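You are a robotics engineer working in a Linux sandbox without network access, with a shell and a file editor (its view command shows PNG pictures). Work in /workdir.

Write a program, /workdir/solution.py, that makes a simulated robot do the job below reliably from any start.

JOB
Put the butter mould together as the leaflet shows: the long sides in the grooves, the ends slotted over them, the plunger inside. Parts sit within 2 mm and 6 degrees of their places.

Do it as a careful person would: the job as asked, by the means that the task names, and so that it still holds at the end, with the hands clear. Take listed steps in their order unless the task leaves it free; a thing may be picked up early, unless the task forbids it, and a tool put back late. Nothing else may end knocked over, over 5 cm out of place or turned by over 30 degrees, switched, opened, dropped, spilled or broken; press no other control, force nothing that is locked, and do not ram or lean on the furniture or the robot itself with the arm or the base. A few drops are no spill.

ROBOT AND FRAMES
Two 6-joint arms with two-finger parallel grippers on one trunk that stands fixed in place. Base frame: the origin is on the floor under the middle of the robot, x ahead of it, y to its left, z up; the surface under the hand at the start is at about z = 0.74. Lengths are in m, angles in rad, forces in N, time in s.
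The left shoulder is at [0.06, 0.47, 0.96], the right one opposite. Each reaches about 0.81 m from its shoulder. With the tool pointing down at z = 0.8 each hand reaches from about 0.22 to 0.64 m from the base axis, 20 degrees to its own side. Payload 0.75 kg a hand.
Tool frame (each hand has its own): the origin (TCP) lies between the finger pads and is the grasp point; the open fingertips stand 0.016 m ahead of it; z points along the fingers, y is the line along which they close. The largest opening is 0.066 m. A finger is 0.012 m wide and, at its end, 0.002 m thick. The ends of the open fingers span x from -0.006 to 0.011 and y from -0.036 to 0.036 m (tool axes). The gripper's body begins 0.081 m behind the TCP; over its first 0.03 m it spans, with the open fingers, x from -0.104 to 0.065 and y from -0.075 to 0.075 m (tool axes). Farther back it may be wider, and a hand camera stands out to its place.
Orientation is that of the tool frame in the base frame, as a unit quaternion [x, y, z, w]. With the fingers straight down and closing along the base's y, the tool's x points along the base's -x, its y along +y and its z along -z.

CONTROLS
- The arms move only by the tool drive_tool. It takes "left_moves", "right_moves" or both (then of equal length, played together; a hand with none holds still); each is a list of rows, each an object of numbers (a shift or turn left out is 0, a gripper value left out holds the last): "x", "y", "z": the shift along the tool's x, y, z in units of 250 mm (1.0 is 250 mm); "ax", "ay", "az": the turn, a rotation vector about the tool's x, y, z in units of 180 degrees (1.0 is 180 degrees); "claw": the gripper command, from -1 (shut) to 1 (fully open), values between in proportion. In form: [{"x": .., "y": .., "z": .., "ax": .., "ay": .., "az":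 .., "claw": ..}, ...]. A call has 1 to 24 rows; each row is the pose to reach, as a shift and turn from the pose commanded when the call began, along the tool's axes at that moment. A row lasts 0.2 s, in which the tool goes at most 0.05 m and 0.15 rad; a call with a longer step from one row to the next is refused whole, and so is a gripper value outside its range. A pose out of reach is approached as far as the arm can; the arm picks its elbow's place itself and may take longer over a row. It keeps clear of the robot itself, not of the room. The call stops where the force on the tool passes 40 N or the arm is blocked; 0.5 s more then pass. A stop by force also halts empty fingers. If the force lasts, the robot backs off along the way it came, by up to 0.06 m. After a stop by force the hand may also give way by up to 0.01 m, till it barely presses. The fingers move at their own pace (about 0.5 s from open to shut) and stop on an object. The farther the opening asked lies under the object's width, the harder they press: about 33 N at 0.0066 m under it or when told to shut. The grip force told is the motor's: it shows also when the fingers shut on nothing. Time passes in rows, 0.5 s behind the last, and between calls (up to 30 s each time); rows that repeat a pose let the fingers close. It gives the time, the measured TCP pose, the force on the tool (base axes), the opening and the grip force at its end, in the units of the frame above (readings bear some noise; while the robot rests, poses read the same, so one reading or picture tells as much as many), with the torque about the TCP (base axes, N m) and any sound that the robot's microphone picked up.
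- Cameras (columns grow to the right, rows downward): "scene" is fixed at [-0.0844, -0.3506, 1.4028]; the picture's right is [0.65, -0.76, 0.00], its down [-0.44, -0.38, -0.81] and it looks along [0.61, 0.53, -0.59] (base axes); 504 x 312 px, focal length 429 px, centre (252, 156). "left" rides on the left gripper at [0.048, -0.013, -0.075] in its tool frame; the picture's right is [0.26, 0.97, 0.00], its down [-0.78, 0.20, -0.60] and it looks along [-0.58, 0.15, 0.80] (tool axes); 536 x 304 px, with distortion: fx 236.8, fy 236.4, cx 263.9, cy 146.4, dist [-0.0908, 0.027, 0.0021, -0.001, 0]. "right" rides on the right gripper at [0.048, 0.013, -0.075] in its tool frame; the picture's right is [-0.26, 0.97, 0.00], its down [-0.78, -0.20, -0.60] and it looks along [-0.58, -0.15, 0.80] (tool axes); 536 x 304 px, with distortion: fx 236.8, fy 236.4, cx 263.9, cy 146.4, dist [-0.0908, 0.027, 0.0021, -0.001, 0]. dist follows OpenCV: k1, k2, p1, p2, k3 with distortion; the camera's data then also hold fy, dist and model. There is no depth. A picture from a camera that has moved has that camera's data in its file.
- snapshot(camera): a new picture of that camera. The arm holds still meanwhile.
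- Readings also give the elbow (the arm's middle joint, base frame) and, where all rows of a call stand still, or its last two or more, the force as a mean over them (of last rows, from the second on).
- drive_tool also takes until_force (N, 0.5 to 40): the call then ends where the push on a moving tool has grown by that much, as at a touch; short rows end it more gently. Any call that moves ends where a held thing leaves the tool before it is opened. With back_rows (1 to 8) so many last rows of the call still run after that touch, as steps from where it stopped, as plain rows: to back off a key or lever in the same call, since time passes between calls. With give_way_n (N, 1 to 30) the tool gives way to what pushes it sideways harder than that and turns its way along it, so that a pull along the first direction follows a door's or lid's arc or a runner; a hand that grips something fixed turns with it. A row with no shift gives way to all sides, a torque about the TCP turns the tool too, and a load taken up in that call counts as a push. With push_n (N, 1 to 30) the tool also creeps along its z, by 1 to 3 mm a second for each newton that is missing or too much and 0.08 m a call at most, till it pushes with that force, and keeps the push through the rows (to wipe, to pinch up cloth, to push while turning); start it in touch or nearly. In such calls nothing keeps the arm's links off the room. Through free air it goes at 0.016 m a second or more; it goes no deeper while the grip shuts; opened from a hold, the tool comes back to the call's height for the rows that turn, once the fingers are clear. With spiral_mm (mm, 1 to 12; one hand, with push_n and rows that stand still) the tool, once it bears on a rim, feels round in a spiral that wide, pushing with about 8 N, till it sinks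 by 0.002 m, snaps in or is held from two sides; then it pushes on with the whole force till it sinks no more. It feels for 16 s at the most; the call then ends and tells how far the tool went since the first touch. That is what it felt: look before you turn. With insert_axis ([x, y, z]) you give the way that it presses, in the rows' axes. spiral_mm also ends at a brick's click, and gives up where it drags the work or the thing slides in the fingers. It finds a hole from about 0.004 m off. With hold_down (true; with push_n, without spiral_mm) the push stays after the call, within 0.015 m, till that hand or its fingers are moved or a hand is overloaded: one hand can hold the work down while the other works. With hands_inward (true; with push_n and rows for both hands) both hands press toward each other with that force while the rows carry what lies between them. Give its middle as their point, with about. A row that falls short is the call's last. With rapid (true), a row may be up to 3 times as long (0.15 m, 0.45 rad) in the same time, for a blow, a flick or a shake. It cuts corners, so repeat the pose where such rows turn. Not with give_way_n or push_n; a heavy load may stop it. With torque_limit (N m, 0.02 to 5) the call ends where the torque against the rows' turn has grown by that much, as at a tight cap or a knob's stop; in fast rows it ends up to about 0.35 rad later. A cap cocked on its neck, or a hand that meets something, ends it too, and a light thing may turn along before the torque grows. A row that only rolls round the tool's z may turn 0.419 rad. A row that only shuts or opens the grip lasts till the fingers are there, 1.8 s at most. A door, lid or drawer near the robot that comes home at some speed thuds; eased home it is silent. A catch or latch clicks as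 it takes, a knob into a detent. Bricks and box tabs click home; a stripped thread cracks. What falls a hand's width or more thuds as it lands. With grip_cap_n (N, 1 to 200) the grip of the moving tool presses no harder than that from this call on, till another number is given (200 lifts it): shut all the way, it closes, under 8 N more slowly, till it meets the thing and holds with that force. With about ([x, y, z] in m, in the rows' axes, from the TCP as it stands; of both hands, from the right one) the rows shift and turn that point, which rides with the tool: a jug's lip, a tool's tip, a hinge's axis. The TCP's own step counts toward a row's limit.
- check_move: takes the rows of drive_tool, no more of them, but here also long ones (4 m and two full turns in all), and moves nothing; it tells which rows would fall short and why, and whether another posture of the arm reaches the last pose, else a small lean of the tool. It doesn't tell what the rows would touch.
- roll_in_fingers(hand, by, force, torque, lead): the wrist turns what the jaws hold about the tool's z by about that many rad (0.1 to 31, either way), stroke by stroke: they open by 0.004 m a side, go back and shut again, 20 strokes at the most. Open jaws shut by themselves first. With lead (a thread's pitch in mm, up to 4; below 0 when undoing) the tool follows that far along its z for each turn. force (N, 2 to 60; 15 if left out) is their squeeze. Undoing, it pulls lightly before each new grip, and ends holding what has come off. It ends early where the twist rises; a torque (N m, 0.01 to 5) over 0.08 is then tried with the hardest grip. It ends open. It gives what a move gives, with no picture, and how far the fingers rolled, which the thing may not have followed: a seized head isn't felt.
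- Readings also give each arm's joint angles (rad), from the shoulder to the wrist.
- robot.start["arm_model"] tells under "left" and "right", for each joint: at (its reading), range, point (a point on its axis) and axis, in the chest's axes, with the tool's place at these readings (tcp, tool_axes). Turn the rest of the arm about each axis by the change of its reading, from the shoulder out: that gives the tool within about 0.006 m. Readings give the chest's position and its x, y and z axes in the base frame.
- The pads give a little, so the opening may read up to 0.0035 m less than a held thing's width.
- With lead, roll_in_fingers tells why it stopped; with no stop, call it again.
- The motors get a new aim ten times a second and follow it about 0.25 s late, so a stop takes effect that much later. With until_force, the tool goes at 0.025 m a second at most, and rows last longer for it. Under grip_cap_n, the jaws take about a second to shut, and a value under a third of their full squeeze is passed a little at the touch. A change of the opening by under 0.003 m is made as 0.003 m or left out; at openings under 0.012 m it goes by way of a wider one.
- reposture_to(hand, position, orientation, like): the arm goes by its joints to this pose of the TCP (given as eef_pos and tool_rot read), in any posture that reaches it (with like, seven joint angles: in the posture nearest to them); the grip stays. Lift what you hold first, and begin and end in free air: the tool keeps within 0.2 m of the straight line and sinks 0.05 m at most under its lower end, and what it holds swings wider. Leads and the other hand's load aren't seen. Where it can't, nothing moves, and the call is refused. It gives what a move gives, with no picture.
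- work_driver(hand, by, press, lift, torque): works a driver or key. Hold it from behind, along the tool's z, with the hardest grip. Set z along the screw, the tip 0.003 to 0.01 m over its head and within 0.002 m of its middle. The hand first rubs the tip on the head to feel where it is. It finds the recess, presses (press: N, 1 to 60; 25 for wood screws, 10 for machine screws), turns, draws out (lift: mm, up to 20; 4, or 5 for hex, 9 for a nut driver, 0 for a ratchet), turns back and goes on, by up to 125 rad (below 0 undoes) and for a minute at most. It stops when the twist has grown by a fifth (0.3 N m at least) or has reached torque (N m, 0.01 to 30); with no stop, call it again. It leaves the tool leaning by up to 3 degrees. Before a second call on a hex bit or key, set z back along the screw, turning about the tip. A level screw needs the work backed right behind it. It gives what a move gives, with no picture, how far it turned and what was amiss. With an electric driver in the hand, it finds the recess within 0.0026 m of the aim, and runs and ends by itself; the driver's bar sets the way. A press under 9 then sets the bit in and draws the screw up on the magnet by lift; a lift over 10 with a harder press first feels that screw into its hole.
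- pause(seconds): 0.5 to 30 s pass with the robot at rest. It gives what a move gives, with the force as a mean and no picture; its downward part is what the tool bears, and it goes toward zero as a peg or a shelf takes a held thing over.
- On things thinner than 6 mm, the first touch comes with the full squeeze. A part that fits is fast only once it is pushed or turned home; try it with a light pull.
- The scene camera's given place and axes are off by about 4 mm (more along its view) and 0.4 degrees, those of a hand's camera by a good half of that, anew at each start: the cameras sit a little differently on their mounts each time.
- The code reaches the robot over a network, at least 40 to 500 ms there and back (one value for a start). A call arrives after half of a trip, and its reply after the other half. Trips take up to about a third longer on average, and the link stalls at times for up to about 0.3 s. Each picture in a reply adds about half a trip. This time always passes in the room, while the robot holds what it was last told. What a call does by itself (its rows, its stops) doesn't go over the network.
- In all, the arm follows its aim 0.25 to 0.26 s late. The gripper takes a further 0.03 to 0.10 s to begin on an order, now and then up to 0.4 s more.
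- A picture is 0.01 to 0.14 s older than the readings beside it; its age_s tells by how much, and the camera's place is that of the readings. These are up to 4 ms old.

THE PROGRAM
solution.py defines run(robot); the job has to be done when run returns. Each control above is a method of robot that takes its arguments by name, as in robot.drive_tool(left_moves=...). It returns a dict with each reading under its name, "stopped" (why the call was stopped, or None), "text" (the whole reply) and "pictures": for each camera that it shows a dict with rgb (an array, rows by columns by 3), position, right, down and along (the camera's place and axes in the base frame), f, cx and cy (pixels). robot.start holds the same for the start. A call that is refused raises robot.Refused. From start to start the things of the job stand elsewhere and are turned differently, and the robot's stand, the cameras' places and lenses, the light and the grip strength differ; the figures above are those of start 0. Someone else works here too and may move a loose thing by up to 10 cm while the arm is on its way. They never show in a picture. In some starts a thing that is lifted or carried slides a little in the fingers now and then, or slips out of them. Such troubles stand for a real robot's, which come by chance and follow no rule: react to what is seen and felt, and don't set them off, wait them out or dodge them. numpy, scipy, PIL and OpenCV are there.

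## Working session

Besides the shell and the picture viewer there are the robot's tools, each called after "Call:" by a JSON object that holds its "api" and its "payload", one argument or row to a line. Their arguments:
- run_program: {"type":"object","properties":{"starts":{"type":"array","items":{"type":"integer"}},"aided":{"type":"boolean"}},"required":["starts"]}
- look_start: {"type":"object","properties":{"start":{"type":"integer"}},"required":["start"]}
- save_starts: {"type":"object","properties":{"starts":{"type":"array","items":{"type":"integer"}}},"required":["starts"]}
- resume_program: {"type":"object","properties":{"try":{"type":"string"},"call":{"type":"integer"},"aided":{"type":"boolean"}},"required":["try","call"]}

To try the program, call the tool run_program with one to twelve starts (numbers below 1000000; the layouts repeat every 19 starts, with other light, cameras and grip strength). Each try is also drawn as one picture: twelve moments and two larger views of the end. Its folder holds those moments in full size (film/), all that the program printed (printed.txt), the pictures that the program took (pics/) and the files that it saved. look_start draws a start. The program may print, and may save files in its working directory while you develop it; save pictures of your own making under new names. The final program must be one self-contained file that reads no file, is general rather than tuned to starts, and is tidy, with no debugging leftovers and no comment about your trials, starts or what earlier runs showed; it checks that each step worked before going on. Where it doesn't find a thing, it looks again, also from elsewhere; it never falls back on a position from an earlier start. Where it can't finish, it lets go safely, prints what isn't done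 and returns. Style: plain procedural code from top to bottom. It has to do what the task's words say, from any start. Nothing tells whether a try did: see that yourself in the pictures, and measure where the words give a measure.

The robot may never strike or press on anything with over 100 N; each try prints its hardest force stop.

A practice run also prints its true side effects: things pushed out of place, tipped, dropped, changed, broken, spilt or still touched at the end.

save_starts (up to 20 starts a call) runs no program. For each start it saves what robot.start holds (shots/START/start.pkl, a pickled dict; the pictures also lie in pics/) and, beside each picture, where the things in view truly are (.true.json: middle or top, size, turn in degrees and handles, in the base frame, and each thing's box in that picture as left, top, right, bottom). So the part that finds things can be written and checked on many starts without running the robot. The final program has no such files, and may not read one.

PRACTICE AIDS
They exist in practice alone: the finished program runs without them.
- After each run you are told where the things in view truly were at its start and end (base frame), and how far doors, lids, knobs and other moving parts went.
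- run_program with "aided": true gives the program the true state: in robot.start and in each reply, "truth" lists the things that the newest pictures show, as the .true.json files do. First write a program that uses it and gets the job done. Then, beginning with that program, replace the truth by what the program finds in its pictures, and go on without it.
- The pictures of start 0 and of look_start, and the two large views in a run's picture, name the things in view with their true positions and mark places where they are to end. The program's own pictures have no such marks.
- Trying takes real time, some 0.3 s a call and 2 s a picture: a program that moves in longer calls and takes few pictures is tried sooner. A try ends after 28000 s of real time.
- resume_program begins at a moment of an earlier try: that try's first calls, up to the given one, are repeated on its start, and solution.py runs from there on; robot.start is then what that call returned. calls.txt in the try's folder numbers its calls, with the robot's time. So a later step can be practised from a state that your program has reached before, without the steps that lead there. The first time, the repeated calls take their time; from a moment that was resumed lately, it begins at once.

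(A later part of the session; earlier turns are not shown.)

```bash
cd /workdir; cat src/p1.py; cat src/p4.py
```

```text
"""Puts the butter mould together: long sides, ends, plunger.

The parts are found by colour and then measured by fitting their edges in the hand cameras' pictures. The same
measurements calibrate the arms. The left hand does all the fitting; what it can't reach is brought to it first.
Poses are 4x4 matrices in the robot's base frame. A part's frame has its origin in the middle of its underside,
x along its length and z up.
"""
from itertools import combinations, product

import cv2
import numpy as np
from numpy.linalg import inv, norm
from scipy.spatial import cKDTree
from scipy.spatial.transform import Rotation

MM = 0.001
DEG = np.pi / 180
TABLE_Z = 0.74


# ---------------------------------------------------------------- poses

def shift(x=0.0, y=0.0, z=0.0):
    pose = np.eye(4)
    pose[:3, 3] = x, y, z
    return pose


def turn(axis, angle):
    i, j = {"x": (1, 2), "y": (2, 0), "z": (0, 1)}[axis]
    pose = np.eye(4)
    pose[i, i] = pose[j, j] = np.cos(angle)
    pose[j, i] = np.sin(angle)
    pose[i, j] = -pose[j, i]
    return pose


def from_vector(vector):
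    """The pose of a shift and a rotation vector."""
    pose = shift(*vector[:3])
    pose[:3, :3] = Rotation.from_rotvec(vector[3:]).as_matrix()
    return pose


def to_vector(pose):
    return np.r_[pose[:3, 3], Rotation.from_matrix(pose[:3, :3]).as_rotvec()]


def carry(pose, points):
    return points @ pose[:3, :3].T + pose[:3, 3]


def on_table(x, y, yaw):
    return shift(x, y, TABLE_Z) @ turn("z", yaw)


def yaw_of(pose):
    return np.arctan2(pose[1, 0], pose[0, 0])


def wrap(angle, period=2 * np.pi):
    return (angle + period / 2) % period - period / 2


def apart(a, b):
    """Distance and angle between two poses."""
    vector = to_vector(inv(a) @ b)
    return norm(vector[:3]), norm(vector[3:])


def spread_of(*deviations):
    return np.diag(np.square(np.hstack(deviations)))


HALF_TURN = turn("z", np.pi)
ACROSS = turn("z", np.pi / 2)
POINT_DOWN = turn("x", np.pi)


# ---------------------------------------------------------------- shapes of the things

TABLE, WOOD, BLOCK, GROOVE = range(4)
THICK = 10 * MM
BASE_TOP = 22 * MM
GROOVE_Y, GROOVE_WIDTH, GROOVE_LENGTH, GROOVE_DEPTH = 33.1 * MM, 11.1 * MM, 152.5 * MM, 7 * MM
NOTCH_X = 55 * MM
LONG_LENGTH, LONG_HEIGHT = 149.6 * MM, 60 * MM
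END_LENGTH, END_HEIGHT = 112 * MM, 52.6 * MM
PLUNGER_LENGTH, PLUNGER_WIDTH, STEM, KNOB = 99 * MM, 55 * MM, 18 * MM, 29 * MM
RACK_Y, RACK_FLOOR = 28 * MM, 8 * MM


def box(x0, x1, y0, y1, z0, z1):
    return np.array([[x0, y0, z0], [x1, y1, z1]])


def corners(block):
    return np.array([[x, y, z] for x in block[:, 0] for y in block[:, 1] for z in block[:, 2]])


def box_edges(block):
    points = corners(block)
    return [(points[i], points[i + step]) for step in (1, 2, 4) for i in range(8) if not i & step]


def make_shape(edges, boxes, stuff):
    """A shape is points along its edges, for fitting, and boxes of some stuff, for what hides what."""
    points, tangents = [], []
    for a, b in edges:
        count = int(norm(b - a) / (MM if abs(norm(b - a) - THICK) < MM else 2 * MM))
        points += [a + (b - a) * i / count for i in range(1, count)]
        tangents += [(b - a) / norm(b - a)] * max(count - 1, 0)
    return {"points": np.array(points), "tangents": np.array(tangents), "boxes": np.array(boxes),
            "stuff": np.array(stuff)}


def join(*parts):
    """One shape out of (shape, pose) pairs that stand square to each other."""
    return {"points": np.vstack([carry(pose, shape["points"]) for shape, pose in parts]),
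            "tangents": np.vstack([shape["tangents"] @ pose[:3, :3].T for shape, pose in parts]),
            "boxes": np.vstack([np.sort(carry(pose, shape["boxes"]), axis=1) for shape, pose in parts]),
            "stuff": np.concatenate([shape["stuff"] for shape, _ in parts])}


def middle_of(shape):
    return (shape["boxes"][:, 0].min(0) + shape["boxes"][:, 1].max(0)) / 2


def heights(shape, pose):
    return carry(pose, np.vstack([corners(block) for block in shape["boxes"]]))[:, 2]


def resting(shape, turned, height=0.0):
    """The shape's pose when it is turned like this, with its middle over the origin and its foot at the height."""
    return shift(*-carry(turned, middle_of(shape))[:2], height - heights(shape, turned).min()) @ turned


def board_shape(length, height, notch_x, notches_up):
    """A board on its edge, with two chamfered notches."""
    half, gap, lead, floor, neck = length / 2, 5.55 * MM, 7.2 * MM, height - 26.8 * MM, height - 3 * MM
    outline = [(-half, 0), (half, 0), (half, height)]
    for x in (notch_x, -notch_x):
        outline += [(x + lead, height), (x + gap, neck), (x + gap, floor), (x - gap, floor), (x - gap, neck),
                    (x - lead, height)]
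    outline = np.array(outline + [(-half, height)])
    faces = [np.insert(outline, 1, y, axis=1) for y in (-THICK / 2, THICK / 2)]
    edges = [pair for face in faces for pair in zip(face, np.roll(face, 1, axis=0))] + list(zip(*faces))
    spans = [(-half, half, floor)]
    for side, top in ((gap, neck), (lead, height)):
        spans += [(-half, -notch_x - side, top), (side - notch_x, notch_x - side, top), (notch_x + side, half, top)]
    boxes = [box(x0, x1, -THICK / 2, THICK / 2, 0, top) for x0, x1, top in spans]
    shape = make_shape(edges, boxes, [WOOD] * len(boxes))
    return shape if notches_up else join((shape, shift(z=height) @ turn("x", np.pi)))


def base_shape(open_grooves):
    slab = box(-94.3 * MM, 94.3 * MM, -66.8 * MM, 66.8 * MM, 0, BASE_TOP)
    grooves = [box(-GROOVE_LENGTH / 2, GROOVE_LENGTH / 2, y - GROOVE_WIDTH / 2, y + GROOVE_WIDTH / 2,
                   BASE_TOP - MM, BASE_TOP + 0.02 * MM) for y in open_grooves]
    rims = [(a, b) for groove in grooves for a, b in box_edges(groove) if min(a[2], b[2]) > BASE_TOP]
    return make_shape(box_edges(slab) + rims, [slab] + grooves, [WOOD] + [GROOVE] * len(grooves))


def plunger_shape():
    plate = box(-PLUNGER_LENGTH / 2, PLUNGER_LENGTH / 2, -PLUNGER_WIDTH / 2, PLUNGER_WIDTH / 2, 0, THICK)
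    boxes = [plate]
    for radius, z0, z1 in ((STEM / 2, THICK, 67 * MM), (KNOB / 2, 67 * MM, 85 * MM)):
        for a, b in ((0.97, 0.35), (0.73, 0.73), (0.35, 0.97)):
            boxes.append(box(-a * radius, a * radius, -b * radius, b * radius, z0, z1))
    return make_shape(box_edges(plate), boxes, [WOOD] * len(boxes))


def block_shape():
    slab = box(-45 * MM, 45 * MM, -50 * MM, 50 * MM, 0, 20 * MM)
    return make_shape(box_edges(slab), [slab], [BLOCK])


SHAPES = {"long": board_shape(LONG_LENGTH, LONG_HEIGHT, NOTCH_X, True),
          "end": board_shape(END_LENGTH, END_HEIGHT, 33.5 * MM, False),
          "plunger": plunger_shape(),
          "block": block_shape()}

# The plunger's knob, a short cylinder with a domed top, as points on its surface.
KNOB_PROFILE = [(15, 66)] + [(15 * np.cos(angle), 79 + 8.5 * np.sin(angle)) for angle in np.arange(0, 80, 10) * DEG]
KNOB_POINTS = MM * np.array([(radius * np.cos(angle), radius * np.sin(angle), z)
                             for radius, z in KNOB_PROFILE for angle in np.arange(0, 360, 7.5) * DEG])

# One finger as convex hulls in the tool frame, y counted outward from its pad.
FINGER = [MM * np.array(hull) for hull in (
    [(8.3, 0.2, 16.6), (-1.9, 0.1, 15.7), (6, 2, 16), (-5.8, 2.5, 15.9), (-25.2, 6.6, -48.9), (16.4, 23, -28.5),
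     (2.8, 25.8, -24.8), (11.2, 1.3, -22.6)],
    [(17.3, 3.8, -43.8), (25, 6, -45), (27, 7, -52), (-5.6, 7.3, -45.9), (14, 25, -33), (18.1, 25, -34.2),
     (26.9, 25.8, -46.6), (27.2, 26, -52.4), (-13.5, 24.8, -38.4)],
    [(27, 7, -52), (27.7, 25.6, -53.3), (10.4, 3.2, -73.8), (12.5, 29.2, -65.3), (-24.6, 6.3, -50.5),
     (-7.3, 1.5, -71.4)])]
FINGERTIP = 16 * MM
FINGER_POINTS = np.vstack([np.linspace(a, b, 12) for hull in FINGER for a, b in combinations(hull, 2)])
BODY_POINTS = np.vstack([np.linspace(a, b, 25) for a, b in
                         combinations(corners(MM * box(-104, 65, -75, 75, -111, -81)), 2)])


def hand_points(tool, opening):
    fingers = [(FINGER_POINTS + [0, opening / 2, 0]) * [1, side, 1] for side in (1, -1)]
    return carry(tool, np.vstack(fingers + [BODY_POINTS]))


def inside(points, bodies):
    """Which of the points lie in one of the (shape, pose) bodies."""
    hit = np.zeros(len(points), bool)
    for shape, pose in bodies:
        local = carry(inv(pose), points)[:, None]
        hit |= ((local > shape["boxes"][:, 0] - MM) & (local < shape["boxes"][:, 1] + MM)).all(2).any(1)
    return hit


def collides(points, bodies):
    return points[:, 2].min() < TABLE_Z - 2 * MM or inside(points, bodies).any()


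# ---------------------------------------------------------------- choosing a grip

GRIPS = {"long": shift(20 * MM, 0, LONG_HEIGHT - 18 * MM), "end": shift(z=END_HEIGHT - 18 * MM),
         "plunger": shift(z=71 * MM)}
# What the fingers span when they take a part from its top, and from its side.
WIDTHS = {"long": (THICK, LONG_HEIGHT), "end": (THICK, END_HEIGHT), "plunger": (KNOB, STEM)}
# Where the base or a draining block is held to draw it: middle, width and gripping height of the strip between a
# groove and the outer side, or of the long side that stands in that groove.
HANDLES = {"base": (53.1 * MM, 28.8 * MM, 33 * MM), "block": (41.8 * MM, 16.5 * MM, 29 * MM),
           "long": (GROOVE_Y, THICK, 57 * MM)}


def list_grips(kind):
    """The ways to take a part, the best first, as (cost, the tool's pose in the part's frame). The tool leans
    where the arm's reach calls for it. Grips from the side are for a part that has fallen."""
    if kind == "plunger":
        spins = [turn("z", angle * DEG) for angle in range(0, 360, 15)]
        tops = [(0.16 * (abs(spin[0, 0]) > 0.01), spin @ GRIPS[kind]) for spin in spins]
        sides = [spin @ shift(0, -3 * MM, 36 * MM) @ turn("x", -np.pi / 2) @ ACROSS for spin in spins]
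    else:
        spins, (usual, _, height) = (np.eye(4), HALF_TURN), GRIPS[kind][:3, 3]
        tops = [(0.7 * (x != usual) + abs(x - usual), spin @ shift(x, 0, height))
                for spin, x in product(spins, MM * np.array([0, 20, -20, 38, -38]))]
        sides = [spin @ shift(x, 2 * MM, WIDTHS[kind][1] / 2) @ turn("x", -np.pi / 2)
                 for spin, x in product(spins, MM * np.array([17, -17, 43, -43]))]
    grips = []
    for lean in np.arange(0, 37, 3) * DEG:
        tool = POINT_DOWN @ turn("y", -lean)
        grips += [(cost + lean, top @ tool) for cost, top in tops]
        grips += [(2 + lean + 10 * norm(tips[:2, 3]), tips @ spin @ tool @ shift(z=-FINGERTIP))
                  for tips, spin in product(sides, (np.eye(4), HALF_TURN))]
    return sorted(grips, key=lambda item: item[0])


ALL_GRIPS = {kind: list_grips(kind) for kind in GRIPS}


def from_side(grip):
    return grip[2, 2] > -0.68


def width_at(kind, grip):
    return WIDTHS[kind][int(from_side(grip))]


def opening_for(kind, grip):
    return min(width_at(kind, grip) + 23 * MM, WIDEST)


def toward_shoulder(arm, tool):
    """The cosine of the angle, seen from above, between the tool's x axis and the way to the shoulder."""
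    way = (SHOULDER[arm["hand"]] - tool[:3, 3])[:2]
    return tool[:2, 0] @ way / norm(way)


def plan_part_grip(arm, kind, pose, bodies=()):
    """The best (cost, grip) with which the arm gets at the part without touching the bodies; or (inf, None)."""
    for cost, grip in ALL_GRIPS[kind]:
        tool = pose @ grip
        steep, turned = -tool[2, 2], toward_shoulder(arm, tool)
        if (steep > np.cos(50 * DEG) and turned >= 0 and reaches(arm, tool, 30 * MM) and strain(arm, tool) < 1
                and not collides(hand_points(tool, opening_for(kind, grip)), bodies)):
            return cost, grip
    return np.inf, None


def plan_grip(arm, pose, grip, most=36 * DEG):
    """The tool's pose at a grip on an upright thing, leaning as little as the arm's reach allows; or None."""
    for lean in np.arange(0, most + DEG, 3 * DEG):
        tool = inv(pose) @ facing(arm, pose) @ grip @ POINT_DOWN @ turn("y", -lean)
        if reaches(arm, pose @ tool, 30 * MM):
            return tool
    return None


def best_hand(cell, name):
    """The arm that gets at the part best, and its grip, which is None if there is no way. A part that comes up
    on its side has to change hands, and is wanted in the left."""
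    kind, pose, bodies = cell["things"][name]["kind"], pose_of(cell, name), bodies_around(cell, name)
    left, right = (plan_part_grip(arm, kind, pose, bodies) for arm in cell["arms"].values())
    if right[1] is None:
        return cell["arms"]["left"] if left[1] is not None else nearest_arm(cell, pose[:3, 3]), left[1]
    if right[0] + (-0.2 if from_side(right[1]) else 0.28) < left[0]:
        return cell["arms"]["right"], right[1]
    return cell["arms"]["left"], left[1]


def grip_on(cell, arm, name):
    """The tool's pose in the frame of the part that it holds."""
    return inv(true_mount(arm) @ cell["things"][name]["pose"])


# ---------------------------------------------------------------- handling the things

def close_in(cell, arm, name, grip, opening, sideways=1.5 * MM):
    """Brings the open hand to the grip on a thing, measuring the thing again on the way."""
    planned = pose_of(cell, name)
    travel(arm, planned @ grip @ shift(z=-65 * MM), opening)
    for attempt in range(12):
        if not sight(cell, arm, take_view(cell, arm), name) or apart(pose_of(cell, name), planned)[0] > 12 * MM:
            raise RuntimeError(f"the {name} has moved")
        target = pose_of(cell, name) @ grip
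        off = to_vector(inv(target) @ true_tool(arm)) / (1 + 0.1 * attempt)
        if norm(off[:3]) < 2 * MM and abs(off[1]) < sideways and norm(off[3:]) < 1.2 * DEG:
            return
        settle(arm, target, -60 * MM * target[:3, 2], 0.5)
    raise RuntimeError(f"the hand didn't get to its place at the {name}")


def shut_on(arm, name, width):
    set_fingers(arm, 0)
    if abs(arm["opening"] - width) > 4.5 * MM:
        raise RuntimeError(f"the fingers missed the {name}")


def let_go(arm, opening):
    relax(arm)
    set_fingers(arm, opening)
    move(arm, true_tool(arm, "goal") @ shift(z=-55 * MM), step=10 * MM)


def holds(arm):
    return arm["opening"] > 5 * MM


def view_with(cell, arm, name):
    """A view from the hand that should be holding the part."""
    if not holds(arm):
        raise RuntimeError(f"the {name} isn't in the fingers")
    return take_view(cell, arm)


def check_hold(cell, arm, view, name, fresh=False):
    """Measures the part in the fingers if the grip is fresh or the part has slid. Tells whether it was seen."""
    spread = spread_of([0.3 * MM] * 3, 0.3 * DEG, 0.2 * DEG, 0.3 * DEG)
    if fresh:
        spread += spread_of([MM] * 3, 0, DEG, 0) + spread_of(0, 0, 0, 0.7 * DEG, 0, 4 * DEG) * (name == "plunger")
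    for others in ([(0, 0)], [(-8, 0), (8, 0), (0, -6), (0, 6)]):
        slides = [shift(x * MM, 0, z * MM) @ turn("y", pitch * DEG) for x, pitch in others for z in range(-4, 21, 4)]
        fit = measure_part(cell, arm, view, name, spread, slides, grip_on(cell, arm, name))
        if fit["even"] > 0.6:
            if fresh or fit["slid"]:
                cell["things"][name]["pose"] = fit["pose"]
            return True
    return False


def grasp(cell, arm, name, grip, pose):
    """Shuts the fingers on the part at that pose. They centre it, and square up a board."""
    off = to_vector(inv(true_tool(arm)) @ pose @ grip)
    off[[1] if name == "plunger" else [1, 3, 5]] = 0
    shut_on(arm, name, width_at(cell["things"][name]["kind"], grip))
    put_on(cell, name, arm["hand"], true_tool(arm) @ from_vector(off) @ inv(grip))
    cell["things"][name].update(tries=0, pinches=0)


def lift(cell, arm, name):
    """Lifts the part that has just been grasped, and measures how it sits in the fingers."""
    move(arm, shift(z=40 * MM) @ true_tool(arm, "goal"), step=8 * MM)
    seen, grip = check_hold(cell, arm, view_with(cell, arm, name), name, fresh=True), grip_on(cell, arm, name)
    if seen and name != "plunger" and not from_side(grip):
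        centre_fingers(arm, carry(cell["things"][name]["pose"], grip[:3, 3] * [1, 0, 1]))


def pick_up(cell, arm, name, grip):
    """Takes the part with the tool at this pose in its frame. At a part on its side the fingertips feel their
    way down to what it lies on."""
    thing = cell["things"][name]
    target = (thing["pose"] if thing["on"] else np.eye(4)) @ grip
    if from_side(grip):
        close_in(cell, arm, thing["on"] or name, target @ shift(z=-7 * MM), opening_for(thing["kind"], grip), 0.8 * MM)
        move(arm, true_tool(arm, "goal") @ shift(z=17 * MM), step=2 * MM)
        relax(arm)
    else:
        close_in(cell, arm, thing["on"] or name, target, opening_for(thing["kind"], grip))
    grasp(cell, arm, name, grip, pose_of(cell, name))
    lift(cell, arm, name)


def drag(cell, arm, name, fits, farthest, widest_turn):
    """Takes hold of the base or a draining block and draws it, as little as will do, to where fits(pose)."""
    pose, kind = pose_of(cell, name), cell["things"][name]["kind"]
    side = np.sign(pose[:2, 1] @ (SHOULDER[arm["hand"]] - pose[:3, 3])[:2])
    if kind == "base" and any(side * cell["things"][part]["pose"][1, 3] > 0.02 for part in things_on(cell, name)):
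        kind = "long"
    middle, width, height = HANDLES[kind]
    handle = shift(y=middle * side)
    grips = (plan_grip(arm, pose @ handle, shift(along, 0, height), most)
             for along, most in ((0, 0), (20 * MM, 0), (30 * MM, 36 * DEG)))
    grip = next((handle @ grip for grip in grips if grip is not None), None)
    x, y, _ = SHOULDER[arm["hand"]] - pose[:3, 3]
    room = min(clearance(cell, name, pose) - 2 * MM, 25 * MM)
    moves = product(np.arange(0, farthest + MM, 10 * MM), np.arange(-60, 61, 20) * DEG,
                    np.arange(-widest_turn, widest_turn + DEG, 5 * DEG))
    for far, way, twist in sorted(moves, key=lambda move: move[0] + 0.002 * abs(move[1]) + 0.1 * abs(move[2])):
        step = far * np.array([np.cos(np.arctan2(y, x) + way), np.sin(np.arctan2(y, x) + way)])
        path = [shift(*step * share) @ pose @ turn("z", twist * share) for share in (0.25, 0.5, 0.75, 1)]
        if grip is not None and fits(path[-1]) and min(clearance(cell, name, spot) for spot in path) > room:
            break
    else:
        raise RuntimeError(f"the {name} can't be brought within reach")
    opening = width + (23 * MM if kind == "long" else 7 * MM)
    close_in(cell, arm, name, grip, opening)
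    move(arm, true_tool(arm, "goal") @ shift(z=3 * MM), step=MM)
    shut_on(arm, name, width)
    held = inv(true_tool(arm)) @ pose_of(cell, name)
    move(arm, path[-1] @ inv(pose) @ true_tool(arm, "goal"), step=8 * MM)
    pose = true_tool(arm) @ held
    cell["things"][name]["pose"] = on_table(*pose[:2, 3], yaw_of(pose))
    loosen(cell, arm, name, 5 * MM, 2 * DEG)
    let_go(arm, opening)


def pull_clear(cell, arm, name):
    """Sets the shut fingertips on a fallen part that can't be gripped, and draws it toward open table."""
    shape, pose = shape_of(cell, name), pose_of(cell, name)
    middle = carry(pose, middle_of(shape))
    top = 1 - cast(np.array([[0, 0, 1.0]]), [(shape, inv(shift(*middle[:2], 1) @ POINT_DOWN) @ pose)])[0][0]
    crowd = np.vstack([carry(body, other["points"]) for other, body in bodies_around(cell, name)])

    def unease(step):
        far = norm(middle + step - SHOULDER[arm["hand"]])
        return (np.exp(-norm((crowd - middle - step)[:, :2], axis=1) / 0.04).mean() + 10 * max(far - 0.5, 0) ** 2
                + 10 * max(0.33 - middle[0] - step[0], 0) ** 2)

    step = min((turn("z", way * DEG)[:3, 0] * 60 * MM for way in range(0, 360, 20)), key=unease)
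    x, y, _ = SHOULDER[arm["hand"]] - middle
    spot = shift(*middle[:2], max(top, middle[2])) @ turn("z", np.arctan2(y, x))
    grip = plan_grip(arm, spot, np.eye(4), 45 * DEG)
    if grip is None:
        raise RuntimeError(f"the {name} is out of reach")
    tool = spot @ grip @ shift(z=-FINGERTIP)
    travel(arm, shift(z=25 * MM) @ tool, 0)
    move(arm, shift(z=-7 * MM) @ tool, shift(z=-10 * MM) @ shift(*step) @ tool, step=5 * MM)
    move(arm, shift(z=50 * MM) @ true_tool(arm, "goal"))
    forget(cell, name)


def free_spot(cell, arm, name, rest):
    """The roomiest spot where the arm can set its part down, resting like this, for the left hand to take."""
    grip, again = grip_on(cell, arm, name), GRIPS[cell["things"][name]["kind"]] @ POINT_DOWN
    spots = []
    for x, y, swing in product(np.arange(0.30, 0.47, 0.02), np.arange(-0.1, 0.7, 0.025), (0, 0.6, -0.6)):
        heading = np.arctan2(SHOULDER[arm["hand"]][1] - y, SHOULDER[arm["hand"]][0] - x)
        spot = on_table(x, y, heading + swing - yaw_of(rest @ grip))
        if reaches(arm, spot @ rest @ grip, 0.06) and reaches(cell["arms"]["left"], spot @ again, 0.1):
            effort = 0.01 * abs(swing) + 0.02 * norm((spot - true_tool(arm))[:2, 3]) + 0.3 * max(0.36 - x, 0)
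            spots.append((min(clearance(cell, name, spot @ rest), 0.07) - effort, spot @ rest))
    if not spots:
        raise RuntimeError(f"there is no spot to put the {name} on")
    return max(spots, key=lambda item: item[0])[1]


def put_down(cell, arm, name):
    """Stands the held part on the table, or lays it there if it is held from its side, and lets go of it."""
    kind, grip = cell["things"][name]["kind"], grip_on(cell, arm, name)
    rest = resting(SHAPES[kind], POINT_DOWN @ inv(grip)) if from_side(grip) else np.eye(4)
    spot = free_spot(cell, arm, name, rest)
    park(other_arm(cell, arm))
    travel(arm, shift(z=40 * MM) @ spot @ grip)
    check_hold(cell, arm, view_with(cell, arm, name), name)
    settle(arm, shift(z=5 * MM) @ spot @ grip_on(cell, arm, name))
    move(arm, shift(z=-10 * MM) @ true_tool(arm, "goal"), step=2 * MM)
    pose = pose_of(cell, name)
    put_on(cell, name, None, pose if from_side(grip) else on_table(*pose[:2, 3], yaw_of(pose)), from_side(grip))
    let_go(arm, min(width_at(kind, grip) + 30 * MM, WIDEST))


def free_hands(cell):
    for arm in cell["arms"].values():
        for name in things_on(cell, arm["hand"]):
            put_down(cell, arm, name)


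def plan_meeting(giver, taker, kind, held):
    """The part's pose and the taker's grip for a change of hands, with the two tools in a V between the arms."""
    busy = cKDTree(hand_points(held, width_at(kind, held)))
    plans = []
    for cost, grip in ALL_GRIPS[kind]:
        gap = busy.query(hand_points(grip, opening_for(kind, grip)))[0].min() if grip[2, 2] < -0.999 else 0
        for x, y, swing, tilt in product((0.34, 0.4), (-0.05, 0, 0.05), (-0.6, -0.3, 0, 0.3, 0.6), (-0.2, 0, 0.2)):
            if gap > 3 * MM:
                frame = turn("z", swing - np.sign(SHOULDER[giver["hand"]][1]) * np.pi / 2) @ turn("y", tilt)
                ways = np.array([held[:3, 2] - grip[:3, 2], -held[:3, 2] - grip[:3, 2]])
                pose = from_vector(np.r_[0, 0, 0, Rotation.align_vectors(frame[:3, [0, 2]].T, ways)[0].as_rotvec()])
                pose = shift(x, y, 0.9) @ pose @ shift(*-grip[:3, 3])
                worst = max(strain(giver, pose @ held), strain(taker, pose @ grip),
                            strain(taker, pose @ grip @ shift(z=-0.14)))
                plans.append((max(worst, 0.8) + 0.1 * (worst + cost) - 20 * min(gap, 12 * MM), worst, pose, grip))
    plans = [plan for plan in plans if plan[1] < 1]
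    return min(plans, key=lambda plan: plan[0])[2:] if plans else None


def hand_over(cell, giver, name):
    """Passes a part that is held from its side to the other hand, which takes it by its top."""
    taker, thing = other_arm(cell, giver), cell["things"][name]
    plan = plan_meeting(giver, taker, thing["kind"], grip_on(cell, giver, name))
    if plan is None:
        return put_down(cell, giver, name)
    pose, grip = plan
    opening, held = opening_for(thing["kind"], grip), thing["pose"]
    look_at(cell, taker, "base")
    park(taker)
    travel(giver, pose @ grip_on(cell, giver, name))
    put_on(cell, name, None, pose_of(cell, name), astray=True)
    try:
        travel(taker, thing["pose"] @ grip @ shift(z=-0.14), opening)
        if not sight(cell, taker, take_view(cell, taker), name):
            raise RuntimeError(f"the {name} wasn't seen in the other hand")
        close_in(cell, taker, name, grip, opening)
    finally:
        pose = thing["pose"]
        thing.update(on=giver["hand"], pose=held, astray=False)
    grasp(cell, taker, name, grip, pose)
    let_go(giver, WIDEST)
    move(giver, true_tool(giver, "goal") @ shift(z=-60 * MM))
    park(giver)
    lift(cell, taker, name)


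def find_on_block(cell, arm, view, name):
    """Notes how far a board has slid along its slot. One that leans in there counts as fallen."""
    thing = cell["things"][name]
    slides = [shift(x * MM) @ turn("x", roll * DEG) for x in range(-18, 19, 6) for roll in (0, -10, 10)]
    fit = measure_part(cell, arm, view, name, spread_of(MM, MM, 0.5 * MM, DEG, 0.3 * DEG, 0.5 * DEG), slides)
    pose = true_camera(arm) @ fit["pose"]
    if fit["even"] > 0.75 and pose[2, 2] < np.cos(5 * DEG):
        put_on(cell, name, None, pose, astray=True)
    elif fit["slid"]:
        thing["pose"] = thing["pose"] @ shift((inv(pose_of(cell, name)) @ pose)[0, 3])


def take(cell, name):
    """Picks the part up with the hand that gets at it best; if none does, draws it or its block to a better spot."""
    thing = cell["things"][name]
    thing["tries"] += 1
    if thing["tries"] % 4 == 0:
        forget(cell, name)
    kind, holder = thing["kind"], thing["on"] or name
    free_hands(cell)
    locate(cell, holder)
    arm = best_hand(cell, name)[0]
    view = look_at(cell, arm, holder)
    if thing["on"] == kind + " rack":
        find_on_block(cell, arm, view, name)
    if thing["astray"]:
        for other in things_on(cell, None):
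            if other != name and norm((pose_of(cell, other) - thing["pose"])[:2, 3]) < 0.17:
                sight(cell, arm, view, other)
    grip = plan_part_grip(arm, kind, pose_of(cell, name), bodies_around(cell, name))[1]
    say("GRIP", name, arm["hand"], None if grip is None else fmt(grip), "at", fmt(pose_of(cell, name)))
    if grip is not None:
        pick_up(cell, arm, name, grip)
    elif thing["on"] == kind + " rack":
        drag(cell, arm, holder, lambda spot: plan_part_grip(arm, kind, spot @ thing["pose"])[0] < 31 * DEG,
             40 * MM, 20 * DEG)
    elif best_hand(cell, name)[1] is None:
        pull_clear(cell, arm, name)


def sits_well(cell, name):
    """Whether the left hand holds the part at the usual spot, deep enough, and nearly straight down."""
    thing = cell["things"][name]
    if thing["on"] != "left":
        return False
    grip, usual = grip_on(cell, cell["arms"]["left"], name), GRIPS[thing["kind"]]
    return (grip[2, 2] < -np.cos(25 * DEG) and grip[2, 3] < usual[2, 3] + 15 * MM
            and abs(grip[0, 3] * np.sign(grip[0, 0]) - usual[0, 3]) < 12 * MM)


def fetch(cell, name):
    """Gets the part into the left hand, by way of the other hand and the table if the first grip won't do."""
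    for _ in range(10):
        arm = cell["arms"].get(cell["things"][name]["on"])
        if sits_well(cell, name):
            return
        if arm is None:
            take(cell, name)
        elif from_side(grip_on(cell, arm, name)):
            hand_over(cell, arm, name)
        else:
            put_down(cell, arm, name)
    raise RuntimeError(f"the {name} didn't come into the left hand")
```

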